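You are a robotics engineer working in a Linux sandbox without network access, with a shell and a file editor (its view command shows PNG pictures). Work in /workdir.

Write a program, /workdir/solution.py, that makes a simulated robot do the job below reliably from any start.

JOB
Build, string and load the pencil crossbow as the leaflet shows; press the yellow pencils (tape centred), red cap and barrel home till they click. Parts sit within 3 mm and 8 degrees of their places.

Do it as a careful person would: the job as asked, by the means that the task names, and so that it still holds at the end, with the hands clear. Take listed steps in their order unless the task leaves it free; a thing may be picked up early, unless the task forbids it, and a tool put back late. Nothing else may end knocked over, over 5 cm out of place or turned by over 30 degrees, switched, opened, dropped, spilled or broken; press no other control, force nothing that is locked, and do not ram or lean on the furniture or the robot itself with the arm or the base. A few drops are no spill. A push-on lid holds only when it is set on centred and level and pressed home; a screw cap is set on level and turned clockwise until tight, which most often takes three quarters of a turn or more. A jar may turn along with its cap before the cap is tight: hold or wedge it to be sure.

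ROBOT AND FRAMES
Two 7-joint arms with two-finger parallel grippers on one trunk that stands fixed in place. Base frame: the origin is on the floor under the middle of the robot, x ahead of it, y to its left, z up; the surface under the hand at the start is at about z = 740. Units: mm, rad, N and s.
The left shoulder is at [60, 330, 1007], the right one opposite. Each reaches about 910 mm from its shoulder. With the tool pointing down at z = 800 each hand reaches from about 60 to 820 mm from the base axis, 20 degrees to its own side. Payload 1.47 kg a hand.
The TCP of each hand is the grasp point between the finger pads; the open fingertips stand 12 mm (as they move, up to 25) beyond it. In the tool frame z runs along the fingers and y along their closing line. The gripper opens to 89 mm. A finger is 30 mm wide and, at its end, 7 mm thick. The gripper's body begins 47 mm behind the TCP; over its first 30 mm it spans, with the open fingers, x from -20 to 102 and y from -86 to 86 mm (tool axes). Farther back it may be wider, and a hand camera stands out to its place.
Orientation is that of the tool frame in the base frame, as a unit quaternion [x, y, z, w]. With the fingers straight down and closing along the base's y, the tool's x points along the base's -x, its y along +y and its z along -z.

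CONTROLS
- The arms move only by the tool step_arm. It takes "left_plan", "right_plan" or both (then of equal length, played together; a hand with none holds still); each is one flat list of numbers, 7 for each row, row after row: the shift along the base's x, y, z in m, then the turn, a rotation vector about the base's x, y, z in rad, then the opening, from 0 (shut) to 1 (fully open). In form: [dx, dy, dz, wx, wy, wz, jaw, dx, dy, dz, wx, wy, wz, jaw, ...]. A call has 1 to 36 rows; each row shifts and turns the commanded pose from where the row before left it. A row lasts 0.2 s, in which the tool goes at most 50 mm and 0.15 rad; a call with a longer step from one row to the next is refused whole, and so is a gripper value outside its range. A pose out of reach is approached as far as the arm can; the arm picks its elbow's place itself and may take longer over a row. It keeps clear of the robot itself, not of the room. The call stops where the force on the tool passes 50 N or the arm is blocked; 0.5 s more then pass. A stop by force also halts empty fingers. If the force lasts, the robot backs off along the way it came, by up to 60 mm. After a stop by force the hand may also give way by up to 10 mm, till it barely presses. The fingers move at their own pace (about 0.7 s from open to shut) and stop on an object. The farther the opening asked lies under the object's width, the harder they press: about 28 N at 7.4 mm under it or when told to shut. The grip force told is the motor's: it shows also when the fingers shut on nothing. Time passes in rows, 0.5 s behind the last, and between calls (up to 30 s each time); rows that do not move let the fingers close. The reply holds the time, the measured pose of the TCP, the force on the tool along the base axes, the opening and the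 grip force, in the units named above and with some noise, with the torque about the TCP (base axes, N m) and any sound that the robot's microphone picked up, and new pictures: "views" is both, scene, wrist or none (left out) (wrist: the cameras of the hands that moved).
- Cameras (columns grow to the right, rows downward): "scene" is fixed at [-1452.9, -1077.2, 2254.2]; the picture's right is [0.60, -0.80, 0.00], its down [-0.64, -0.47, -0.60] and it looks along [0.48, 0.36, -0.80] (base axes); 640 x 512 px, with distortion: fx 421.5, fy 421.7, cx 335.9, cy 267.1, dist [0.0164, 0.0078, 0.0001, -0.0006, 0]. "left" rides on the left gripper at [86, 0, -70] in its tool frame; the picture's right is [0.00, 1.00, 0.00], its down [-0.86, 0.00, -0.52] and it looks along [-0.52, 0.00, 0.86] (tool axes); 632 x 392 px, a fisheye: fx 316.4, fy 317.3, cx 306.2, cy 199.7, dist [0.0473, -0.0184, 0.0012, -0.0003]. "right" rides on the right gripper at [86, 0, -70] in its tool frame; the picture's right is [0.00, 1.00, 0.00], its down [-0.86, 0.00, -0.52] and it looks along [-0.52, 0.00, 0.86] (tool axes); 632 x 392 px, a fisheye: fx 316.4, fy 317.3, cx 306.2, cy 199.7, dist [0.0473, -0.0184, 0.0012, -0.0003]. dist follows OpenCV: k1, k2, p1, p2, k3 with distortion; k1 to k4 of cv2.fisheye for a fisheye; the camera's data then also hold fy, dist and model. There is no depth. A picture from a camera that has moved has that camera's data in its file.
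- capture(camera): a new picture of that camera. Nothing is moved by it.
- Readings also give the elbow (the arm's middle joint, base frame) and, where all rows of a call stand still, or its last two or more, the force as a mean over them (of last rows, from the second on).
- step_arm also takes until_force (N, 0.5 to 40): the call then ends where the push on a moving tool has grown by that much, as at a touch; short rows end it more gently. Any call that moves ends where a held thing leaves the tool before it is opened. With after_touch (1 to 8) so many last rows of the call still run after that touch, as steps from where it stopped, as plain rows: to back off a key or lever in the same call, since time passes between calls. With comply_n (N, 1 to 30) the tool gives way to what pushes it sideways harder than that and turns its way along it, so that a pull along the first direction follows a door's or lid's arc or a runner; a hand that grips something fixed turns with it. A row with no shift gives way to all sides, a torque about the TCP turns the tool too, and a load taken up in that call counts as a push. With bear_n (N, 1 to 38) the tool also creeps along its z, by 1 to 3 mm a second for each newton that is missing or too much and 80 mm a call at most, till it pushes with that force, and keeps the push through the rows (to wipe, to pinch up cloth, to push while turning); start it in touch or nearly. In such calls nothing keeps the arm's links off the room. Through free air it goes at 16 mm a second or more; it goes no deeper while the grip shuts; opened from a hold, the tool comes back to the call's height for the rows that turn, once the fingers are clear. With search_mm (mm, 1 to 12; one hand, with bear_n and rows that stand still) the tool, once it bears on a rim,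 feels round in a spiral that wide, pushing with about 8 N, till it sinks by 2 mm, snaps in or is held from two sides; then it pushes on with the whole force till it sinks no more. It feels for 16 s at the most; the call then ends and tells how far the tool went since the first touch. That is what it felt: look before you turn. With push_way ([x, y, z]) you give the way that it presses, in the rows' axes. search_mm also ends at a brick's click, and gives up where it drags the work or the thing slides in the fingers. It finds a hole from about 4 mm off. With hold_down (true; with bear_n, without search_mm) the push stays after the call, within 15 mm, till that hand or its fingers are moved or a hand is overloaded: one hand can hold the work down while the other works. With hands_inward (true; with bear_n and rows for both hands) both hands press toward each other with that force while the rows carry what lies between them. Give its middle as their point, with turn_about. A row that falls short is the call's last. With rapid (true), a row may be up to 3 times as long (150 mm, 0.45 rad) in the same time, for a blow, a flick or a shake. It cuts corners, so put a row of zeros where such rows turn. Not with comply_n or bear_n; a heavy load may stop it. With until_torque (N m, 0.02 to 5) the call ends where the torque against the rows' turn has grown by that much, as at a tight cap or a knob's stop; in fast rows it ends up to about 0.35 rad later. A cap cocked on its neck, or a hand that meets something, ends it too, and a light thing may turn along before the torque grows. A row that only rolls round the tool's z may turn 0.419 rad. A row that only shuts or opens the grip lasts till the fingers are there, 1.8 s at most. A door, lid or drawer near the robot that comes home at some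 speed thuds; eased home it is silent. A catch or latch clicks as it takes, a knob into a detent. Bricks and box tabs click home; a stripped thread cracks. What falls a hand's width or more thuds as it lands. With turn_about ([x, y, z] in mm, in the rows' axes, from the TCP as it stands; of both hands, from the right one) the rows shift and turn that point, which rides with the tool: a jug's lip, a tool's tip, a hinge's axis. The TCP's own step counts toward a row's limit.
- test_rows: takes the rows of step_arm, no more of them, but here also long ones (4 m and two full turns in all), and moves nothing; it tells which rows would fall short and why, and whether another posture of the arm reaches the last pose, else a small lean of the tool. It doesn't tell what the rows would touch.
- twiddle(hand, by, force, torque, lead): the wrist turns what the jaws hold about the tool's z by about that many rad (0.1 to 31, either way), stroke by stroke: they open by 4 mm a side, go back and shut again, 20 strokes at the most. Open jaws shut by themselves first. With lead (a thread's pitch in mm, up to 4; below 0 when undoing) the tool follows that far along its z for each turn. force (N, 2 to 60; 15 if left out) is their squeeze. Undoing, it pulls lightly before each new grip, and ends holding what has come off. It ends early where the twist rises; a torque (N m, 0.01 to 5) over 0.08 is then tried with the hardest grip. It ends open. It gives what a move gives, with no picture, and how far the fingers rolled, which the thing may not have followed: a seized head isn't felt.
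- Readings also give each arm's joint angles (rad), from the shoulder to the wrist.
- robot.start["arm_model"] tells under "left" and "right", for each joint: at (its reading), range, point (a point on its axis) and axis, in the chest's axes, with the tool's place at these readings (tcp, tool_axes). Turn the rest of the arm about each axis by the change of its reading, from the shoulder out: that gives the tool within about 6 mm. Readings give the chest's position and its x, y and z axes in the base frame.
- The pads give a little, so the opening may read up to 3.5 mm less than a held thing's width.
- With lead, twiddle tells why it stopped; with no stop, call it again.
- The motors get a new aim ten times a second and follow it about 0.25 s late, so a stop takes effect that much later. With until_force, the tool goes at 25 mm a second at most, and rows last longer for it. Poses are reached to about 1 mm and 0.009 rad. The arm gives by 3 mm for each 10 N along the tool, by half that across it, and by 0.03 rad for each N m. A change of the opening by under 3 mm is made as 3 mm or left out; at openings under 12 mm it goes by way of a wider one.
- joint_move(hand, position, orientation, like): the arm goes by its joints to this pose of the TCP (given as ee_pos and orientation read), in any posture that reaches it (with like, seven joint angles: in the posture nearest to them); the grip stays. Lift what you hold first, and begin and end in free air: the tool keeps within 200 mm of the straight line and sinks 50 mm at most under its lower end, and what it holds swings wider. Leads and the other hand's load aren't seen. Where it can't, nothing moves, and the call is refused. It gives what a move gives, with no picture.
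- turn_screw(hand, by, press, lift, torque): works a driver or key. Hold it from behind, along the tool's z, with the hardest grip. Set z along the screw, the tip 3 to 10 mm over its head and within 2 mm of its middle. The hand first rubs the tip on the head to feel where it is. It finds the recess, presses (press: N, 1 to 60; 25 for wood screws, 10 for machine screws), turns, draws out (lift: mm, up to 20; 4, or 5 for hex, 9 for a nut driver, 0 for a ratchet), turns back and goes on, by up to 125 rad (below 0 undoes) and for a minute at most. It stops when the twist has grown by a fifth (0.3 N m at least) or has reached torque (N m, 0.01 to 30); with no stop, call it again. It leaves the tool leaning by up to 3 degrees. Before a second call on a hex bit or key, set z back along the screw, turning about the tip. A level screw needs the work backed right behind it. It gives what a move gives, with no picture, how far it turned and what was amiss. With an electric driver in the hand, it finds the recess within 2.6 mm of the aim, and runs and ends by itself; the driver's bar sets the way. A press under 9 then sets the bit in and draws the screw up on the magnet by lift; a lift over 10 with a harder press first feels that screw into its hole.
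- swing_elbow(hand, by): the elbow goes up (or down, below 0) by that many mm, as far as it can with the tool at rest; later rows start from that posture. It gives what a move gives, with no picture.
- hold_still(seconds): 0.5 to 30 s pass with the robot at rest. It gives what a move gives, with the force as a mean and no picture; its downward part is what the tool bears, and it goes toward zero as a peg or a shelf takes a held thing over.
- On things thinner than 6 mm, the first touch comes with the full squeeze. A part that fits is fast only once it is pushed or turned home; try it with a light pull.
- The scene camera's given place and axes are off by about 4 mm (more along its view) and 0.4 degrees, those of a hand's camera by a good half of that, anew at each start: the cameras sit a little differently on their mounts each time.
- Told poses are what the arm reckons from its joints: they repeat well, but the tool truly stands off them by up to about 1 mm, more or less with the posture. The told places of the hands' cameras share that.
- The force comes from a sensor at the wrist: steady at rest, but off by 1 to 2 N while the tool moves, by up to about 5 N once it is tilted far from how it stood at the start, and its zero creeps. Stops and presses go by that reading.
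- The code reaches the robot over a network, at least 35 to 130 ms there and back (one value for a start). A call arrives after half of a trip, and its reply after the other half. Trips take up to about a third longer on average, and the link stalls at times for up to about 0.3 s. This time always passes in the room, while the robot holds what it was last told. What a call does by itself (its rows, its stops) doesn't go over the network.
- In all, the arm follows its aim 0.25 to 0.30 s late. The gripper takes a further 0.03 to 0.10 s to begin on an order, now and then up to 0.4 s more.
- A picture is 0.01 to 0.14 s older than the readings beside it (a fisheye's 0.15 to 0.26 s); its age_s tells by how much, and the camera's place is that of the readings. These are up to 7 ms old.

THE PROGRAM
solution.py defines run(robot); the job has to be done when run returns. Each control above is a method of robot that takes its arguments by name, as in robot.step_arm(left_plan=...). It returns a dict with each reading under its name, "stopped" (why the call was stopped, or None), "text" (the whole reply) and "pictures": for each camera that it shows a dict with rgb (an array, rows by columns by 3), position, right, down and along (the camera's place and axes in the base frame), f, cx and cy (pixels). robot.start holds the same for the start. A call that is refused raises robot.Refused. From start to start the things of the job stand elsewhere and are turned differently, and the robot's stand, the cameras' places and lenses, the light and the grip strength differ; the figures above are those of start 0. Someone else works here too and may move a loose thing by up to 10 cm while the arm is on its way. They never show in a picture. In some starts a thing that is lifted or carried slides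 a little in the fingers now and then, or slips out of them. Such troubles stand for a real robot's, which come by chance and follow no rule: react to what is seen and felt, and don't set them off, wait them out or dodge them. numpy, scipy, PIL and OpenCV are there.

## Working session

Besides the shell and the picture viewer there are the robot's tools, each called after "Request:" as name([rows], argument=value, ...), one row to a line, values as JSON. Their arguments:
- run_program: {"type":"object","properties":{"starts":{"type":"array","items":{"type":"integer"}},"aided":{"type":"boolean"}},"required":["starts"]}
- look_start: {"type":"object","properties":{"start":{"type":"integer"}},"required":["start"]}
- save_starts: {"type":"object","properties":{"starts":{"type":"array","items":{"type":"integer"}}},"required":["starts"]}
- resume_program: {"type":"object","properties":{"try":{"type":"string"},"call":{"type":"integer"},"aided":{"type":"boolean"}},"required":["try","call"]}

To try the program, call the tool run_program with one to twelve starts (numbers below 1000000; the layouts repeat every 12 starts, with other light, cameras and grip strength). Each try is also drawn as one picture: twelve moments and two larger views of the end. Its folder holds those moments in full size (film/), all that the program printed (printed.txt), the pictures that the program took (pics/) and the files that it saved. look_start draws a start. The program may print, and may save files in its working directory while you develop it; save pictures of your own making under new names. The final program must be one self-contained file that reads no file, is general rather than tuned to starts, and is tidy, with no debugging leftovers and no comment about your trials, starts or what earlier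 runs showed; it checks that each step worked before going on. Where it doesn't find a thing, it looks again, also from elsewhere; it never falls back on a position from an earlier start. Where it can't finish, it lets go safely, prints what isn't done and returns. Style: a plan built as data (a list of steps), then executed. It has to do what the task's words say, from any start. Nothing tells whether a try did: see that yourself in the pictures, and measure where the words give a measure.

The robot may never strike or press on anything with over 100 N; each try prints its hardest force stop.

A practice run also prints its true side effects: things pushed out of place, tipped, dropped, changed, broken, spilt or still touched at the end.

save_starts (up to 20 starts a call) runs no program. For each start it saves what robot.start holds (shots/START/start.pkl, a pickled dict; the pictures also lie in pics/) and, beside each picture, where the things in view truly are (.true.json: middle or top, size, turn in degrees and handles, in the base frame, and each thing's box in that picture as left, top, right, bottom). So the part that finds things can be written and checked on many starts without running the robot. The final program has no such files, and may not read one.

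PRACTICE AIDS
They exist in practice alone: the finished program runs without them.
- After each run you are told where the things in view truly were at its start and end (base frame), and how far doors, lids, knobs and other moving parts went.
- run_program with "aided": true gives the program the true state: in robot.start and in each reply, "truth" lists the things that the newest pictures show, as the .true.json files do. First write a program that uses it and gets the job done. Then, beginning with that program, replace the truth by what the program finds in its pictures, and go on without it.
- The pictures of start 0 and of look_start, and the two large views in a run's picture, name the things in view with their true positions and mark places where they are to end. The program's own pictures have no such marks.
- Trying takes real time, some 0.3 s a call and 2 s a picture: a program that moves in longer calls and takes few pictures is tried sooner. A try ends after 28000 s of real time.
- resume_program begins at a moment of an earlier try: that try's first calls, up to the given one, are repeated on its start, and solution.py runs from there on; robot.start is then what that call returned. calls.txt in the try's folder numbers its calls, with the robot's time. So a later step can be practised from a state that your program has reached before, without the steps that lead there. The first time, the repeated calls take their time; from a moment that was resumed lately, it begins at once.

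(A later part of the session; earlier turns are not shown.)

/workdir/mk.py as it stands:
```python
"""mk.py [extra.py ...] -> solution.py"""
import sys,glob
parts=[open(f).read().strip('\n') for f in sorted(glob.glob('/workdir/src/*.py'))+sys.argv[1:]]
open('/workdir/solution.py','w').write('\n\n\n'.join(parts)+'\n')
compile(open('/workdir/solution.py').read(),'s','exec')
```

View /workdir/v/a.png

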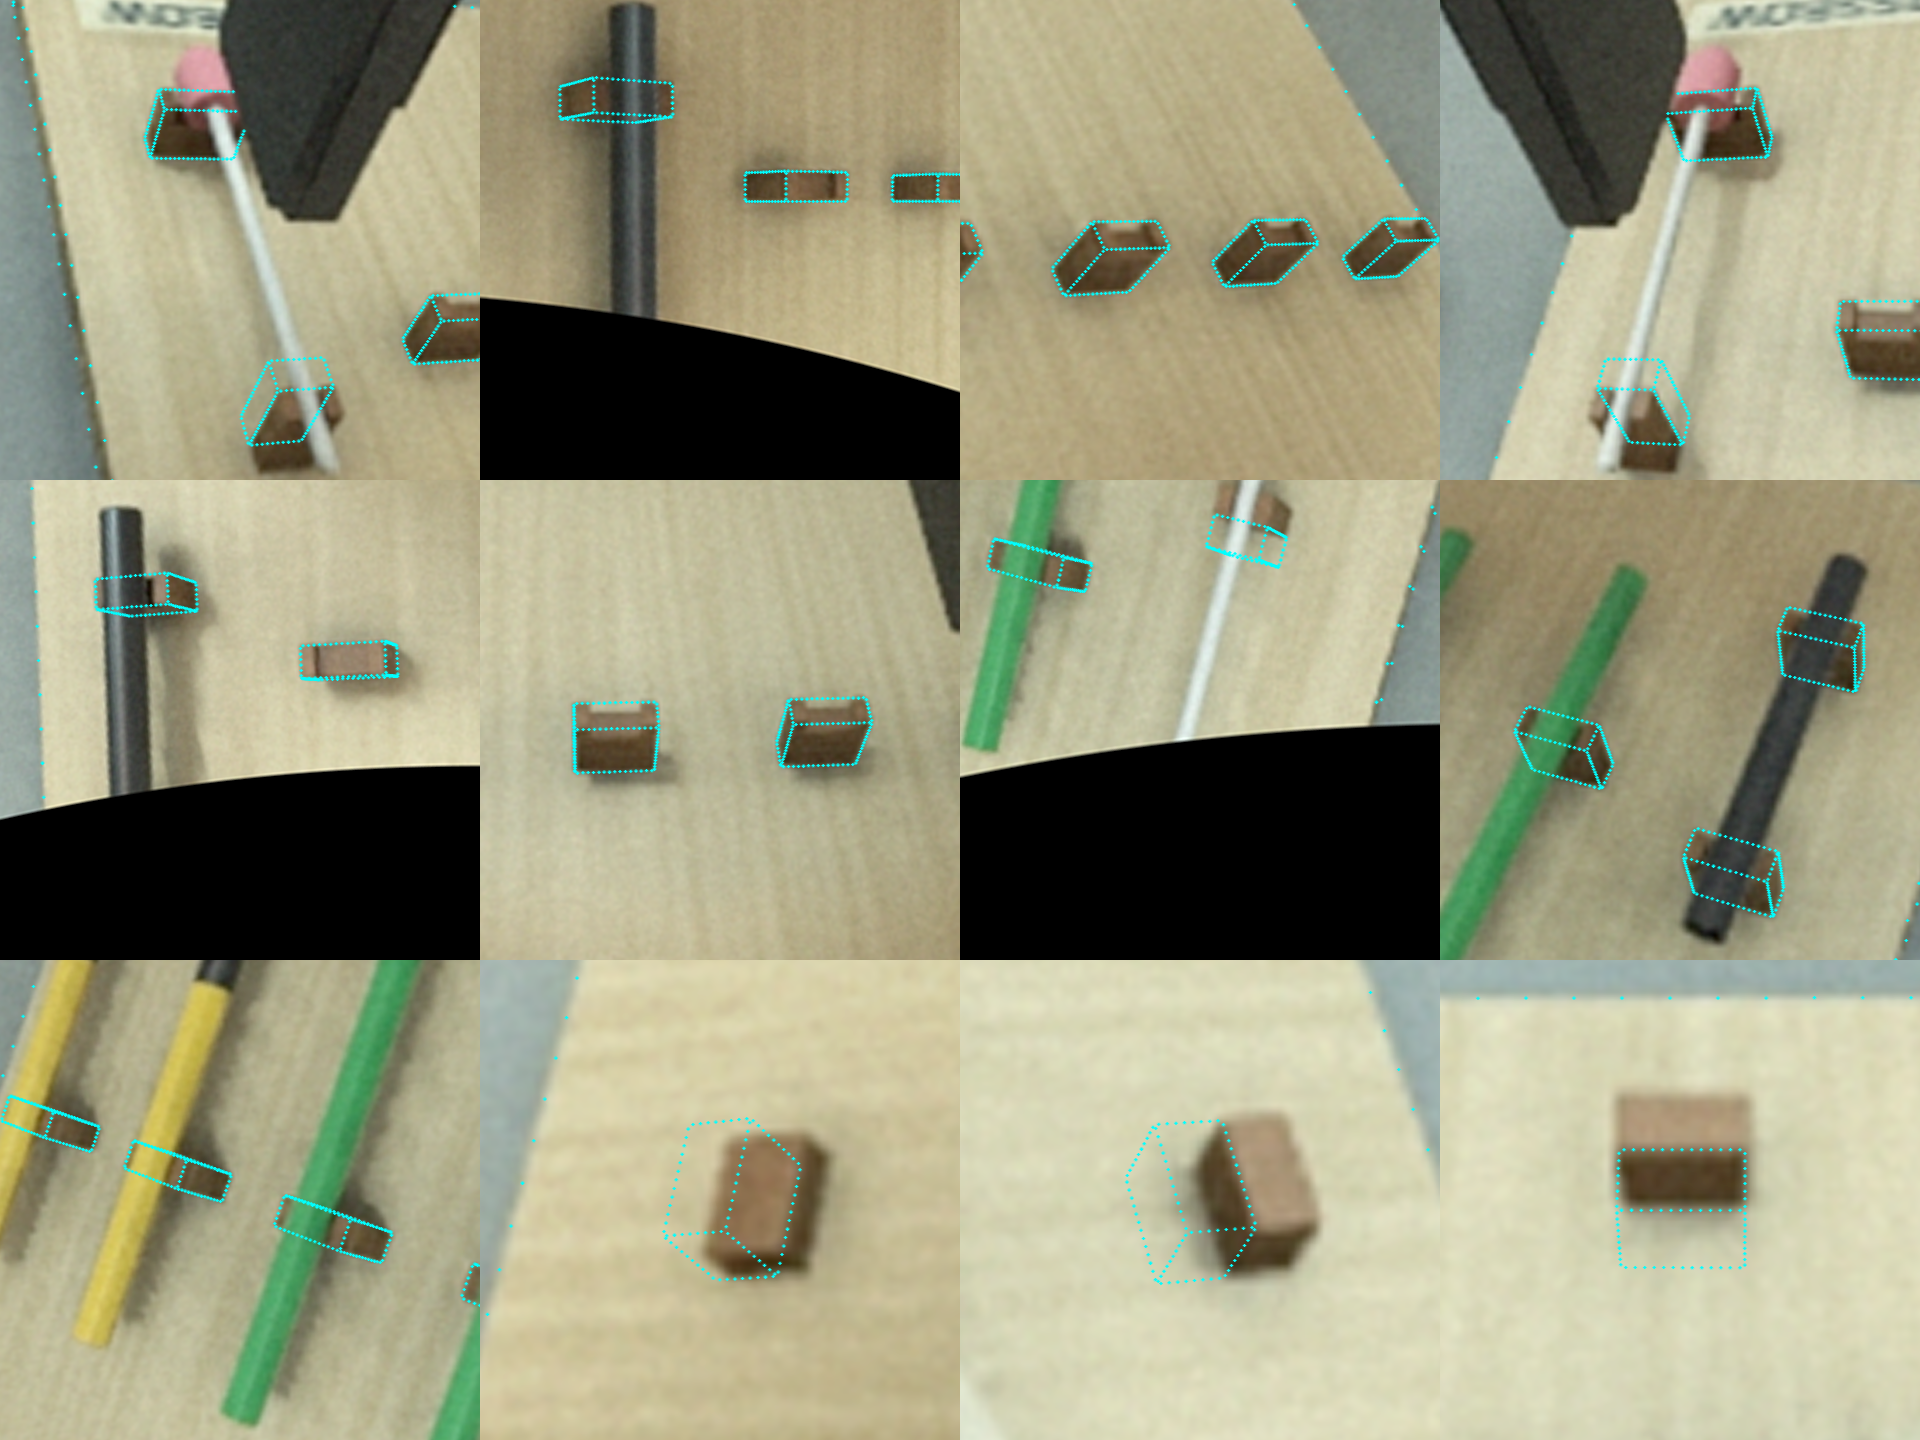

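```bash
cd /workdir && ls && wc -l src/*.py x0.py x1.py dev.py mk.py && cat src/a_geom.py src/b_models.py
```

```text
cal0.pkl
cam.py
dev.py
fj.py
fj2.py
fj3.py
fp.py
jig.pkl
kin.py
leaf.py
lib0.py
m1.py
m2.py
mk.py
mkfit.py
mr.pkl
pics
q.py
runs
shots
show.py
solution.py
src
start0
t.py
v
x0.py
x1.py
  177 src/a_geom.py
  100 src/b_models.py
  240 src/c_fit.py
  184 src/d_arm.py
  129 x0.py
   45 x1.py
   68 dev.py
    5 mk.py
  948 total
"""Builds, strings and loads the pencil crossbow.

Every part is found by fitting a solid model of it to the edges in the pictures of the hand cameras.
Lengths are in mm, angles in degrees unless they are rotation vectors, and poses are 4 x 4 matrices.
"""
import functools
import itertools

import cv2
import numpy as np
from scipy.spatial import ConvexHull
from scipy.spatial.transform import Rotation

HANDS = ("left", "right")
EX, EY, EZ = np.eye(3)


class Failure(Exception):
    """A step that could not be done."""


# ---------------------------------------------------------------- poses

def pose(rotation=None, place=(0, 0, 0)):
    T = np.eye(4)
    if rotation is not None:
        T[:3, :3] = rotation
    T[:3, 3] = place
    return T


def shift(x=0.0, y=0.0, z=0.0):
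    return pose(None, (x, y, z))


def rotation(vector):
    return cv2.Rodrigues(np.array(vector, float))[0]


def rotation_vector(R):
    return Rotation.from_matrix(R[:3, :3]).as_rotvec()


def turn(axis, degrees):
    return pose(rotation(np.radians(degrees) * np.asarray(axis, float)))


def inverse(T):
    return pose(T[:3, :3].T, -T[:3, :3].T @ T[:3, 3])


def apply(T, points):
    return np.asarray(points, float) @ T[:3, :3].T + T[:3, 3]


def unit(v):
    v = np.asarray(v, float)
    return v / np.maximum(np.linalg.norm(v, axis=-1, keepdims=True), 1e-12)


def nudged(T, twist):
    """T shifted by twist[:3] and turned about its own origin by twist[3:], both along the outer axes."""
    return pose(rotation(twist[3:]) @ T[:3, :3], T[:3, 3] + twist[:3])


def twist_between(A, B):
    """The nudge that takes A to B."""
    return np.r_[B[:3, 3] - A[:3, 3], rotation_vector(B[:3, :3] @ A[:3, :3].T)]


def apart(A, B):
    """Distance and angle between two poses."""
    d = twist_between(A, B)
    return np.linalg.norm(d[:3]), np.degrees(np.linalg.norm(d[3:]))


def heading(v):
    return np.degrees(np.arctan2(v[1], v[0]))


def wrap(degrees):
    return (degrees + 180) % 360 - 180


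def angle(a, b):
    return np.degrees(np.arccos(np.clip(unit(a) @ unit(b), -1, 1)))


def raised(T, by):
    return shift(z=by) @ T


DOWN = turn(EY, 180)


# ---------------------------------------------------------------- solid models

def box(x0, x1, y0, y1, z0, z1):
    return np.array(list(itertools.product((x0, x1), (y0, y1), (z0, z1))), float)


def rod(stations, sides=12, phase=0.0):
    """A convex body of revolution about x, from (x, radius) pairs."""
    a = np.radians(phase) + 2 * np.pi * np.arange(sides) / sides
    return np.vstack([np.c_[np.full(sides, x), r * np.cos(a), r * np.sin(a)] for x, r in stations])


def mirrored(pieces, axis):
    return pieces + [p * np.where(np.arange(3) == axis, -1, 1) for p in pieces]


def faces_and_edges(vertices):
    hull = ConvexHull(vertices)
    planes, face = [], []
    for e in hull.equations:
        same = [i for i, p in enumerate(planes) if np.abs(p - e).max() < 1e-4]
        face.append(same[0] if same else len(planes))
        if not same:
            planes.append(e)
    edges = []
    for i, corners in enumerate(hull.simplices):
        for k, j in enumerate(hull.neighbors[i]):
            if j > i and face[i] != face[j]:
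                edges.append((corners[k - 1], corners[k - 2], face[i], face[j]))
    return np.array(planes), edges


class Shape:
    """A union of convex pieces, with sample points along its real edges."""

    def __init__(self, pieces, spacing=1.5, crease=40):
        self.pieces = [np.asarray(p, float) for p in pieces]
        self.corners = np.vstack(self.pieces)
        self.centre = (self.corners.min(0) + self.corners.max(0)) / 2
        self.radius = np.linalg.norm(self.corners - self.centre, axis=1).max()
        solids = [faces_and_edges(p) for p in self.pieces]
        self.planes = np.vstack([s[0] for s in solids])
        self.first = np.cumsum([0] + [len(s[0]) for s in solids[:-1]])
        rows, offset = [], 0
        for vertices, (planes, edges) in zip(self.pieces, solids):
            for a, b, f, g in edges:
                length = np.linalg.norm(vertices[b] - vertices[a])
                count = int(round(length / max(spacing, length / 40)))
                rows += [np.r_[offset + a, offset + b, (k + .5) / count, planes[f, :3], planes[g, :3]]
                         for k in range(count)]
            offset += len(vertices)
        rows = np.array(rows)
        a, b = self.corners[rows[:, 0].astype(int)], self.corners[rows[:, 1].astype(int)]
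        points, along, n1, n2 = a + (b - a) * rows[:, 2:3], unit(b - a), rows[:, 3:6], rows[:, 6:9]
        ring = np.radians(np.arange(3.7, 360, 10))
        around = np.cos(ring)[:, None, None] * n1 + np.sin(ring)[:, None, None] * np.cross(along, n1)
        filled = (self.depth(points + 0.12 * around) > 0).mean(0)
        alone = 0.5 - np.arccos(np.clip((n1 * n2).sum(1), -1, 1)) / (2 * np.pi)
        hollow = (filled > 0.56) & (filled < 0.9)
        keep = hollow | (filled < 0.44) | (np.abs(filled - alone) < 0.03) & (alone > 0.4)
        keep &= ~np.tril(np.linalg.norm(points[:, None] - points, axis=2) < 0.3 * spacing, -1)[:, keep].any(1) | (alone > 0.4)
        self.source = rows[keep, :3]
        self.points, self.along, self.n1, self.n2 = points[keep], along[keep], n1[keep], n2[keep]
        self.sharp = (hollow | (alone < 0.5 - crease / 360))[keep]
        self.hollow = hollow[keep]

    def depth(self, points):
        """How far inside the shape the points are; outside, minus a lower bound of the distance."""
        d = points @ self.planes[:, :3].T + self.planes[:, 3]
        return -np.maximum.reduceat(d, self.first, axis=-1).min(-1)

    def hides(self, points, eye):
        """Whether the shape stands between each point and the eye."""
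        at = points @ self.planes[:, :3].T + self.planes[:, 3]
        rate = (eye - points) @ self.planes[:, :3].T
        rate = np.where(np.abs(rate) < 1e-9, 1e-9, rate)
        t = -(at + 0.03) / rate
        enter = np.maximum.reduceat(np.where(rate < 0, t, 0), self.first, axis=-1)
        leave = np.minimum.reduceat(np.where(rate > 0, t, 1), self.first, axis=-1)
        return (np.maximum(enter, 0) < np.minimum(leave, 1)).any(-1)


# ---------------------------------------------------------------- the parts, the jig and the hand

TABLE = 740.0
BOARD = 9.0


def prism(outline, y0, y1):
    """An outline of (x, z) pairs, drawn out along y."""
    return np.array([[x, y, z] for x, z in outline for y in (y0, y1)], float)


def swapped(pieces, order):
    return [p[:, order] for p in pieces]


def sleeve(length, outer, inner, bottom=None):
    """A square tube along x with a chamfered mouth; with a bottom, its -x end is shut."""
    def wall(out, hole, half):
        rear = [(-length, hole + 1.1), (1.1 - length, hole)] if bottom is None else [(-length, hole)]
        return prism([(-length, out), (length, out), (length, hole + 1.1), (length - 1.1, hole)] + rear, -half, half)

    pieces = mirrored([wall(outer[1], inner[1], outer[0])], 2)
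    pieces += mirrored(swapped([wall(outer[0], inner[0], outer[1])], [0, 2, 1]), 1)
    return pieces + ([] if bottom is None else [box(-length, bottom, -inner[0], inner[0], -inner[1], inner[1])])


def jig_shape():
    """Its origin is on the table under the saddle, and x points the way the crossbow shoots."""
    rim = prism([(14.5, 48), (18.5, 48), (18.5, 52.5), (15.65, 52.5), (14.5, 51.35)], -18.5, 18.5)
    clip = prism([(8.65, 53), (11.9, 53), (11.9, 59.8), (10.35, 59.8), (8.65, 57)], 30.3, 38.1)
    pieces = [box(-165, 75, -87.5, 87.5, 0, 26.1), box(-18.5, 18.5, -18.5, 18.5, 26.1, 48),
              box(24.8, 56.1, -8.9, 8.9, 26.1, 67.7), box(-91.4, -81.6, -12.4, 12.4, 26.1, 60)]
    sides = [box(-11.9, 11.9, 30.3, 38.1, 26.1, 53), box(-91.4, -81.6, 8.8, 12.4, 60, 65.7)]
    return Shape(pieces + mirrored([rim], 0) + mirrored(swapped([rim], [1, 0, 2]) + sides + mirrored([clip], 0), 1))


def saddle_shape():
    return Shape([box(-14, 14, -14, 14, 0, 5)] + mirrored(mirrored([box(9, 14, 9, 14, 5, 19.5)], 0), 1), 1.2)


def cap_shape():
    side = [box(-17.1, 17.1, 14.85, 17.1, 0, 5.9), box(8.5, 20.55, 4.6, 7.4, 9.2, 16.2),
            box(43.4, 55.2, 4.6, 7.4, 9.2, 16.2), box(5.8, 8.5, 2.5, 7.4, 9.2, 16.2)]
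    side += mirrored([box(14.55, 17.1, 9.1, 14.85, 0, 5.9)], 0)
    return Shape([box(-17.1, 17.1, -17.1, 17.1, 5.9, 9.2), box(17.1, 55.2, -7.4, 7.4, 5.9, 9.2)] + mirrored(side, 1), 1.2)


def peg_shape():
    upper = prism([(-45.2, 19.7), (-10.7, 18.85), (19.2, 18.85), (28, 17.3), (28, 14.7), (23, 12.55),
                   (-10.7, 12.55), (-45.2, 18.1)], -4.75, 4.75)
    lower = upper * [1, 1, -1] + [0, 0, 25.1]
    return Shape(sleeve(12.25, (10.9, 6.2), (8.45, 3.8), -9.9) + [upper, lower, box(-5.9, 5.1, -6.15, 6.15, 6.2, 20.95)], 1.2)


def tip_shape():
    upright = shift(-5.45) @ turn(EY, -90)
    pin = [apply(upright, rod([(6.7, 2.8), (21.15, 2.8)])), apply(upright, rod([(17.7, 3.6), (19.9, 3.6)]))]
    return Shape(sleeve(11.5, (11.5, 6.7), (8.45, 3.8), -9.15) + pin, 1.2)


SHAPES = {
    "jig": jig_shape(),
    "board": Shape([box(-150, 150, -110, 110, 0, BOARD)]),
    "saddle": saddle_shape(),
    "cap": cap_shape(),
    "band": Shape(sleeve(7.1, (10.9, 6.1), (8.4, 3.8)), 1.0),
    "peg": peg_shape(),
    "tip": tip_shape(),
    "yellow": Shape([rod([(-87.5, 4), (87.5, 4)], 6), rod([(-14, 4.02), (14, 4.02)], 6)]),
    "green": Shape([rod([(-87.5, 4), (87.5, 4)], 6)]),
    "barrel": Shape([rod([(-40, 3.95), (40, 3.95)], 16)]),
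    "dart": Shape([rod([(-79.7, 1.45), (0, 1.45)]), rod([(0, 5.95), (11.9, 5.95), (14.3, 4.9), (16.7, 3.1)], 16)], 1.2),
}


def fingertip(opening):
    """How far the fingertips stand beyond the TCP."""
    return np.interp(opening, [0, 13, 22, 31, 45, 67, 89], [24.6, 25.3, 25.1, 25.0, 23.4, 19.5, 12.2])


@functools.lru_cache(None)
def fingers_at(opening):
    gap, end = opening / 2, fingertip(opening)
    plate = [(s * x, z) for s in (-1, 1) for x, z in ((16, end - 45), (16, end - 2.3), (13.7, end))]
    pad = [(s * x, z) for s in (-1, 1) for x, z in ((14.6, end - 39), (14.6, end - 3.4), (12.3, end - 1.1))]
    return Shape(mirrored([prism(plate, gap + 1.9, gap + 6.75), prism(pad, gap, gap + 1.9)], 1))


def fingers(opening):
    return fingers_at(round(2 * max(opening, 0)) / 2)


@functools.lru_cache(None)
def hand_shape(opening):
    """All of the hand behind the fingers' plates, with its camera and the wrist."""
    gap, end, wide = opening / 2, fingertip(opening), 62 + 0.27 * opening
    finger = [box(-10.5, 10.5, gap + 6.75, gap + 11.5, end - 45, end - 9), box(-17, 17, 0, gap + 28, -47, end - 45)]
    body = [box(-22, 22, -wide, wide, -77, -47), box(-42, 42, -wide, wide, -150, -77), box(22, 106, -22, 22, -105, -47),
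            apply(turn(EY, 90), rod([(150, 55), (290, 55)], 8))]
    return Shape(mirrored(finger, 1) + body, 4)
```

```bash
cd /workdir && cat src/c_fit.py src/d_arm.py
```

```text
# ---------------------------------------------------------------- cameras

class Mount:
    """Where a hand's camera sits, with the errors found by calibration."""

    # shift and turn on the hand, focal length, principal point, offset of the arm's reckoning
    SPREAD = np.array([1.5] * 3 + [0.005] * 3 + [0.004, 2.5, 2.5] + [0.6] * 3)

    def __init__(self, tool, picture):
        self.told = inverse(tool) @ camera_pose(picture)
        self.error = np.zeros(12)

    def place(self):
        return nudged(self.told, self.error[:6])

    def true_tool(self, reading):
        return shift(*self.error[9:]) @ reading

    def reading_for(self, tool):
        return shift(*-self.error[9:]) @ tool


def camera_pose(picture):
    axes = np.array([picture["right"], picture["down"], picture["along"]], float).T
    return pose(Rotation.from_matrix(axes).as_matrix(), picture["position"])


class View:
    """One picture of a hand camera."""

    SPREAD = np.array([0.35] * 3 + [0.0015] * 3)

    def __init__(self, hand, mount, picture, tcp, opening):
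        self.hand, self.mount, self.opening = hand, mount, opening
        self.rgb = np.ascontiguousarray(picture["rgb"])
        self.smooth = cv2.GaussianBlur(255 * (self.rgb.astype(np.float32) / 255) ** 1.6, (0, 0), 0.7)
        self.size = np.array(self.rgb.shape[1::-1])
        self.focal = np.array([picture["f"], picture["fy"]])
        self.middle = np.array([picture["cx"], picture["cy"]])
        self.dist = np.array(picture["dist"], float)
        self.reading = pose(camera_pose(picture)[:3, :3] @ mount.told[:3, :3].T, tcp)
        self.error = np.zeros(6)
        self.maps = {}

    def tool(self):
        return nudged(self.mount.true_tool(self.reading), self.error)

    def camera(self):
        return self.tool() @ self.mount.place()

    def eye(self):
        return self.camera()[:3, 3]

    def bend(self, theta):
        t, k = theta * theta, self.dist
        return 1 + t * (k[0] + t * (k[1] + t * (k[2] + t * k[3])))

    def project(self, points):
        q = apply(inverse(self.camera()), points)
        r = np.maximum(np.hypot(q[..., 0], q[..., 1]), 1e-9)
        theta = np.arctan2(r, q[..., 2])
        lens = self.mount.error[6:9]
        scale = theta * self.bend(np.minimum(theta, 1.4)) / r * (1 + lens[0])
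        return self.middle + lens[1:] + self.focal * q[..., :2] * scale[..., None]

    def rays(self, pixels):
        lens = self.mount.error[6:9]
        xy = (np.asarray(pixels, float) - self.middle - lens[1:]) / self.focal / (1 + lens[0])
        d = np.maximum(np.linalg.norm(xy, axis=-1), 1e-9)
        theta = d
        for _ in range(5):
            theta = d / self.bend(theta)
        q = np.concatenate([xy * (np.sin(theta) / d)[..., None], np.cos(theta)[..., None]], -1)
        return q @ self.camera()[:3, :3].T

    def at_height(self, pixels, z):
        d, eye = self.rays(pixels), self.eye()
        return eye + d * ((z - eye[2]) / np.minimum(d[..., 2], -1e-3))[..., None]

    def inside(self, pixels, margin=4):
        near_middle = np.linalg.norm((pixels - self.middle) / self.focal, axis=-1) < 1.08
        return ((pixels > margin) & (pixels < self.size - 1 - margin)).all(-1) & near_middle


def sample(image, pixels):
    m = np.asarray(pixels, np.float32)
    flat = m.reshape(-1, 2)
    count = len(flat)
    flat = np.resize(flat, (-(-max(count, 1) // 256), 256, 2)) if count else np.zeros((1, 256, 2), np.float32)
    out = cv2.remap(image, flat, None, cv2.INTER_LINEAR, borderMode=cv2.BORDER_REPLICATE)
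    return out.reshape((-1,) + image.shape[2:])[:count].reshape(m.shape[:-1] + image.shape[2:])


# ---------------------------------------------------------------- fitting models to edges

LOOSE = np.array([30.0] * 3 + [0.5] * 3)
BLUR_SPREAD = 0.25  # pixels by which blur and shading may swell or shrink an outline


class Body:
    """A shape at a pose: in the base frame, or in a tool's frame where a hand is named.

    spread says how far a fit may move it, in its own axes; None leaves it where it is.
    """

    def __init__(self, shape, T, spread=None, hand=None, colour=None):
        self.shape, self.T, self.hand, self.colour = shape, T, hand, colour
        self.spread = None if spread is None else np.array(spread, float)
        self.score = self.support = self.swell = 0.0

    def seen_at(self, view):
        if self.hand is None:
            return self.T
        return view.tool() @ self.T if self.hand == view.hand else None


def visible_edges(view, body, others):
    """Indices of the body's edge samples that the view shows, and which of them lie on its outline."""
    T, s, eye = body.seen_at(view), body.shape, view.eye()
    local = apply(inverse(T), eye)
    to_eye = unit(local - s.points)
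    f1, f2 = (to_eye * s.n1).sum(1), (to_eye * s.n2).sum(1)
    outline = (f1 * f2 < 0) & ~s.hollow
    index = np.flatnonzero((outline | s.sharp & (np.maximum(f1, f2) > 0)) & view.inside(view.project(apply(T, s.points))))
    index = index[~s.hides(s.points[index], local)]
    for other in others:
        O = None if other is body else other.seen_at(view)
        if O is not None and len(index):
            back = inverse(O)
            index = index[~other.shape.hides(apply(back @ T, s.points[index]), apply(back, eye))]
    return index, outline[index]


def find_edges(view, pixels, normals, reach, likeness=None, outward=None):
    """Looks across each expected edge. Gives the offset of the edge found, and how much it counts."""
    steps = np.arange(-reach - 1, reach + 1.01, 0.5)
    line = pixels[:, None] + normals[:, None] * steps[:, None]
    side = np.c_[-normals[:, 1], normals[:, 0]][:, None]
    profile = sum(sample(view.smooth, line + k * side) for k in (-1.5, 0, 1.5)) / 3
    slope = np.linalg.norm(profile[:, 2:] - profile[:, :-2], axis=2)
    contrast = 0.65 * slope / (profile[:, 1:-1].mean(2) + 20)
    peak = (slope[:, 1:-1] >= slope[:, 2:]) & (slope[:, 1:-1] >= slope[:, :-2])
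    worth = peak * np.sqrt(contrast[:, 1:-1]) * np.exp(-0.5 * (steps[2:-2] / (0.7 * reach)) ** 2)
    if likeness is not None:
        out = (normals * outward[:, None] * 2.0)[:, None]
        within, beyond = sample(likeness, line[:, 2:-2] - out), sample(likeness, line[:, 2:-2] + out)
        agrees = np.where(outward[:, None] != 0, 0.15 + 0.5 * within + np.clip(within - beyond, 0, 1), 0.3 + within)
        worth = worth * agrees
    row, j = np.arange(len(pixels)), worth.argmax(1) + 1
    a, b, c = slope[row, j - 1], slope[row, j], slope[row, j + 1]
    offset = steps[j + 1] + 0.5 * np.clip(0.5 * (a - c) / np.minimum(a - 2 * b + c, -1e-6), -1, 1)
    return offset, np.clip((contrast[row, j] - 0.015) / 0.05, 0, 1) * (worth.max(1) > 0)


def measure(view, body, others, reach):
    """The edges found for one body in one view: samples, points in the picture, normals, sides, weights."""
    index, outline = visible_edges(view, body, others)
    if not len(index):
        return None
    T, s = body.seen_at(view), body.shape
    pixels = view.project(apply(T, s.points[index]))
    along = view.project(apply(T, s.points[index] + 0.1 * s.along[index])) - pixels
    length = np.linalg.norm(along, axis=1)
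    normals = unit(np.c_[-along[:, 1], along[:, 0]])
    out = view.project(apply(T, s.points[index] + 0.1 * (s.n1 + s.n2)[index])) - pixels
    outward = np.sign((out * normals).sum(1)) * outline
    likeness = colour_map(view, body.colour) if body.colour else None
    offset, weight = find_edges(view, pixels, normals, reach, likeness, outward)
    share = np.clip(length / (0.1 * view.focal[0]) * np.linalg.norm(apply(T, s.points[index]) - view.eye(), axis=1), 0, 1)
    return index, pixels + normals * offset[:, None], normals, outward, weight, share


def fit(bodies, views, reaches=(6, 4, 2.5, 1.5), screens=(), calibrate=False, settle=True):
    """Moves the bodies, and the views a little, until the models lie on the pictures' edges.

    screens are bodies that only hide things. Each body's score is the share of its edges that were found.
    """
    slots, spreads = {}, []
    mounts = list({id(v.mount): v.mount for v in views}.values()) if calibrate else []
    movers = [b for b in bodies if b.spread is not None]
    for thing in movers + (list(views) if settle else []) + mounts:
        slots[id(thing)] = len(spreads)
        spreads += list(thing.spread) + [BLUR_SPREAD] if isinstance(thing, Body) else list(thing.SPREAD)
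    prior = 1 / np.array(spreads) ** 2
    starts = {id(b): b.T for b in movers}
    everything = list(bodies) + list(screens)
    for reach in reaches:
        found = []
        for view in views:
            others = everything + [Body(fingers(view.opening), np.eye(4), hand=view.hand)] * (
                not any(b.hand == view.hand and b.colour == "black" for b in bodies))
            found += [(view, b, measure(view, b, others, reach)) for b in bodies if b.seen_at(view) is not None]
        found = [f for f in found if f[2] is not None]
        for tolerance in (max(0.6, reach / 2), max(0.5, reach / 4)):
            state = np.zeros(len(prior))
            for b in movers:
                state[slots[id(b)]:][:7] = np.r_[twist_between(np.eye(4), inverse(starts[id(b)]) @ b.T), b.swell]
            for thing in (list(views) if settle else []) + mounts:
                state[slots[id(thing)]:][:len(thing.error)] = thing.error
            H, g = np.diag(prior), prior * state
            tally = {id(b): np.array([0.0, 1e-6]) for b in bodies}
            for view, body, (index, pixels, normals, outward, weight, share) in found:
                residual, columns, J = linearise(view, body, index, pixels, normals, outward, slots)
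                w = weight * share / (1 + (residual / tolerance) ** 2) ** 2
                H[np.ix_(columns, columns)] += J.T @ (J * w[:, None])
                g[columns] += J.T @ (residual * w)
                tally[id(body)] += (weight * share * np.exp(-0.5 * (residual / 0.7) ** 2)).sum(), share.sum()
            step = -np.linalg.solve(H, g)
            for b in movers:
                b.T = b.T @ nudged(np.eye(4), step[slots[id(b)]:][:6])
                b.swell += step[slots[id(b)] + 6]
            for thing in (list(views) if settle else []) + mounts:
                thing.error = thing.error + step[slots[id(thing)]:][:len(thing.error)]
    for b in bodies:
        b.score, b.support = tally[id(b)][0] / tally[id(b)][1], tally[id(b)][1]
    return bodies[0]


def linearise(view, body, index, pixels, normals, outward, slots):
    """Residuals in pixels, and their derivatives by the unknowns that have a slot."""
    T, tool = body.seen_at(view), view.tool()
    X = apply(T, body.shape.points[index])
    probe = view.project(X + 0.01 * np.vstack([np.zeros(3), np.eye(3)])[:, None])
    residual = ((probe[0] - pixels) * normals).sum(1) + body.swell * outward
    g = ((probe[1:] - probe[0]) * normals).sum(2).T / 0.01
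    free = float(body.hand is None)
    columns, blocks = [], [np.zeros((len(X), 0))]

    def add(thing, *parts):
        if id(thing) in slots:
            blocks.extend(parts)
            columns.extend(slots[id(thing)] + np.arange(sum(p.shape[1] for p in parts)))

    add(body, g @ T[:3, :3], np.cross(X - T[:3, 3], g) @ T[:3, :3], outward[:, None])
    add(view, -g * free, -np.cross(X - tool[:3, 3], g) * free)
    add(view.mount, -g @ tool[:3, :3], -np.cross(X - view.eye(), g) @ tool[:3, :3],
        ((probe[0] - view.middle) * normals).sum(1, keepdims=True), normals, -g * free)
    return residual, np.array(columns, int), np.hstack(blocks)


# ---------------------------------------------------------------- moving the arms

FULL_OPENING = 89.0
SHOULDER = {"left": np.array([60.0, 330.0, 1007.0]), "right": np.array([60.0, -330.0, 1007.0])}
PARK = {"left": shift(350, 360, 1060) @ turn(EZ, 90) @ DOWN, "right": shift(350, -400, 1060) @ turn(EZ, -90) @ DOWN}


def stance(T):
    """A tool pose as place, lean from the vertical (a rotation vector) and yaw."""
    axis = np.cross(-EZ, T[:3, 2])
    lean = unit(axis) * np.arctan2(np.linalg.norm(axis), -T[2, 2])
    return np.r_[T[:3, 3], lean, heading(-rotation(-lean) @ T[:3, 0])]


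def from_stance(s):
    return pose(rotation(s[3:6]), s[:3]) @ turn(EZ, s[6]) @ DOWN


def between(stances, mm, rad):
    """Poses along straight legs through the stances, no farther apart than the given steps."""
    poses = []
    for a, b in zip(stances, stances[1:]):
        d = b - a
        turning = np.hypot(np.linalg.norm(d[3:6]), np.radians(d[6]) * (1 + 0.3 * np.linalg.norm(a[3:6] + b[3:6])))
        count = int(np.ceil(max(np.linalg.norm(d[:3]) / mm, turning / rad, 1e-3)))
        poses += [from_stance(a + d * (k + 1) / count) for k in range(count)]
    return poses


class Chain:
    """An arm's joints, for choosing postures with the elbow up and room left in the last joint."""

    def __init__(self, start, hand):
        model = start["arm_model"][hand]
        chest = pose(np.array(start["chest axes"], float).T, start["chest position"])
        self.at, self.range = np.array(model["at"]), np.array(model["range"])
        self.points, self.axes = apply(chest, model["point"]), unit(np.array(model["axis"]) @ chest[:3, :3].T)
        self.tool = chest @ pose(Rotation.from_matrix(np.array(model["tool_axes"]).T).as_matrix(), model["tcp"])

    def forward(self, joints):
        """The tool's pose, and the joints' points and axes."""
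        T, points, axes = np.eye(4), [], []
        for point, axis, change in zip(self.points, self.axes, joints - self.at):
            points.append(apply(T, point))
            axes.append(T[:3, :3] @ axis)
            R = rotation(axis * change)
            T = T @ pose(R, point - R @ point)
        return T @ self.tool, np.array(points), np.array(axes)

    def solve(self, target, seed):
        """The joints near the seed that give the target with the upper arm's roll unchanged, or None."""
        joints, free = np.array(seed, float), [0, 1, 3, 4, 5, 6]
        for _ in range(40):
            T, points, axes = self.forward(joints)
            miss = twist_between(T, target) * [1, 1, 1, 300, 300, 300]
            if np.linalg.norm(miss) < 0.5:
                joints[6] = np.radians(wrap(np.degrees(joints[6])))
                return joints
            J = np.hstack([np.cross(axes, T[:3, 3] - points), 300 * axes])[free].T
            step = np.linalg.solve(J.T @ J + 30 * np.eye(6), J.T @ miss)
            joints[free] += step / max(1, np.abs(step).max() / 0.5)
        return None


class Arm:
    """One arm with its gripper and camera. Poses are the tool's true ones, as far as they are known."""

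    def __init__(self, rig, hand):
        self.rig, self.hand = rig, hand
        self.mount = Mount(self.reading(), rig.robot.start["pictures"][hand])
        self.jaw = FULL_OPENING
        self.chain = Chain(rig.robot.start, hand)

    def read(self, name):
        return np.array(self.rig.reply[f"{self.hand}_{name}"], float)

    def reading(self):
        return pose(Rotation.from_quat(self.read("orientation")).as_matrix(), self.read("ee_pos"))

    def tool(self):
        return self.mount.true_tool(self.reading())

    def opening(self):
        return float(self.read("opening"))

    def force(self):
        return self.read("contact_force")

    def stances(self, targets):
        """The stances from here through the targets, each yaw taken the way that the last joint can go."""
        side = 1 if self.hand == "left" else -1
        path = [stance(self.tool())]
        bearing = heading(path[0][:3] - SHOULDER[self.hand])
        middle = path[0][6] - bearing - side * np.degrees(self.read("joint angles")[6])
        for T in targets:
            s = stance(T)
            centre = middle + heading(s[:3] - SHOULDER[self.hand])
            short = path[-1][6] + wrap(s[6] - path[-1][6])
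            s[6] = short if abs(short - path[-1][6]) < 12 or abs(short - centre) < 180 else centre + wrap(s[6] - centre)
            path.append(s)
        return path

    def rows(self, poses):
        steps = [twist_between(a, b) for a, b in zip([self.tool()] + poses, poses)]
        return [np.r_[d[:3] / 1000, d[3:], self.jaw / FULL_OPENING] for d in steps]

    def plan(self, rows):
        return {self.hand + "_plan": [float(x) for row in rows for x in row]}

    def reaches(self, targets):
        """Whether the arm can go through all the targets from where it is."""
        rows = self.rows(between(self.stances(targets), 400, 0.9))
        try:
            return "every row is in reach" in self.rig.robot.test_rows(**self.plan(rows[:36]))["text"]
        except self.rig.robot.Refused:
            return False

    def play(self, rows, **options):
        """Sends rows. Gives the reason why they were stopped, if they were."""
        for k in range(0, len(rows), 36):
            last = k + 36 >= len(rows)
            chosen = {name: value for name, value in options.items() if last or name != "views"}
            self.rig.take(self.rig.robot.step_arm(**self.plan(rows[k:k + 36]), **chosen))
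            if self.rig.reply["stopped"]:
                break
        return self.rig.reply["stopped"]

    def still(self, count):
        return [np.r_[np.zeros(6), self.jaw / FULL_OPENING]] * count

    def move(self, *targets, mm=45.0, rad=0.135, rest=0, **options):
        return self.play(self.rows(between(self.stances(targets), mm, rad)) + self.still(rest), **options)

    def posture(self, T):
        """Elbow-up joint angles for a tool pose, or None where it lies at or beyond the arm's limits."""
        offset = T[:3, 3] - 247 * T[:3, 2] - SHOULDER[self.hand]
        if np.linalg.norm(offset) > 730:
            return None
        side = -1 if self.hand == "left" else 1
        joints = self.chain.solve(T, [side * np.radians(heading(offset)), 0.2, 0, 2, 0, 1, 0])
        if joints is None or joints[3] < 0.3 or (np.abs(joints - self.chain.range.mean(1)) > np.ptp(self.chain.range, axis=1) / 2 - 0.1).any():
            return None
        return joints

    def swing(self, T, joints):
        """Goes to a pose in free air by the joints."""
        told = self.mount.reading_for(T)
        self.rig.take(self.rig.robot.joint_move(
            hand=self.hand, position=told[:3, 3].tolist(), like=joints.tolist(),
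            orientation=Rotation.from_matrix(told[:3, :3]).as_quat().tolist()))
        return self.rig.reply["stopped"]

    def settle(self, target, within=0.25):
        """Creeps up to a nearby pose until the readings agree with it."""
        for _ in range(4):
            distance, degrees = apart(self.tool(), target)
            if distance < within and degrees < within:
                break
            self.move(target, mm=10, rest=1)

    def set_jaw(self, opening):
        self.jaw = float(np.clip(opening, 0, FULL_OPENING))
        self.play(self.still(2))

    def view(self, picture):
        return View(self.hand, self.mount, picture, self.read("ee_pos"), self.opening())

    def look(self, *targets):
        """A picture from the last of the targets, or from here."""
        if targets:
            self.move(*targets, rest=1)
        return self.view(self.rig.robot.capture(camera=self.hand)["pictures"][self.hand])


class Rig:
    """The robot, its last readings and the clicks that it has heard."""

    def __init__(self, robot):
        self.robot, self.reply, self.clicks = robot, robot.start, 0
        self.arms = {hand: Arm(self, hand) for hand in HANDS}

    def take(self, reply):
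        self.reply = reply
        self.clicks += reply["text"].lower().count("click")
```

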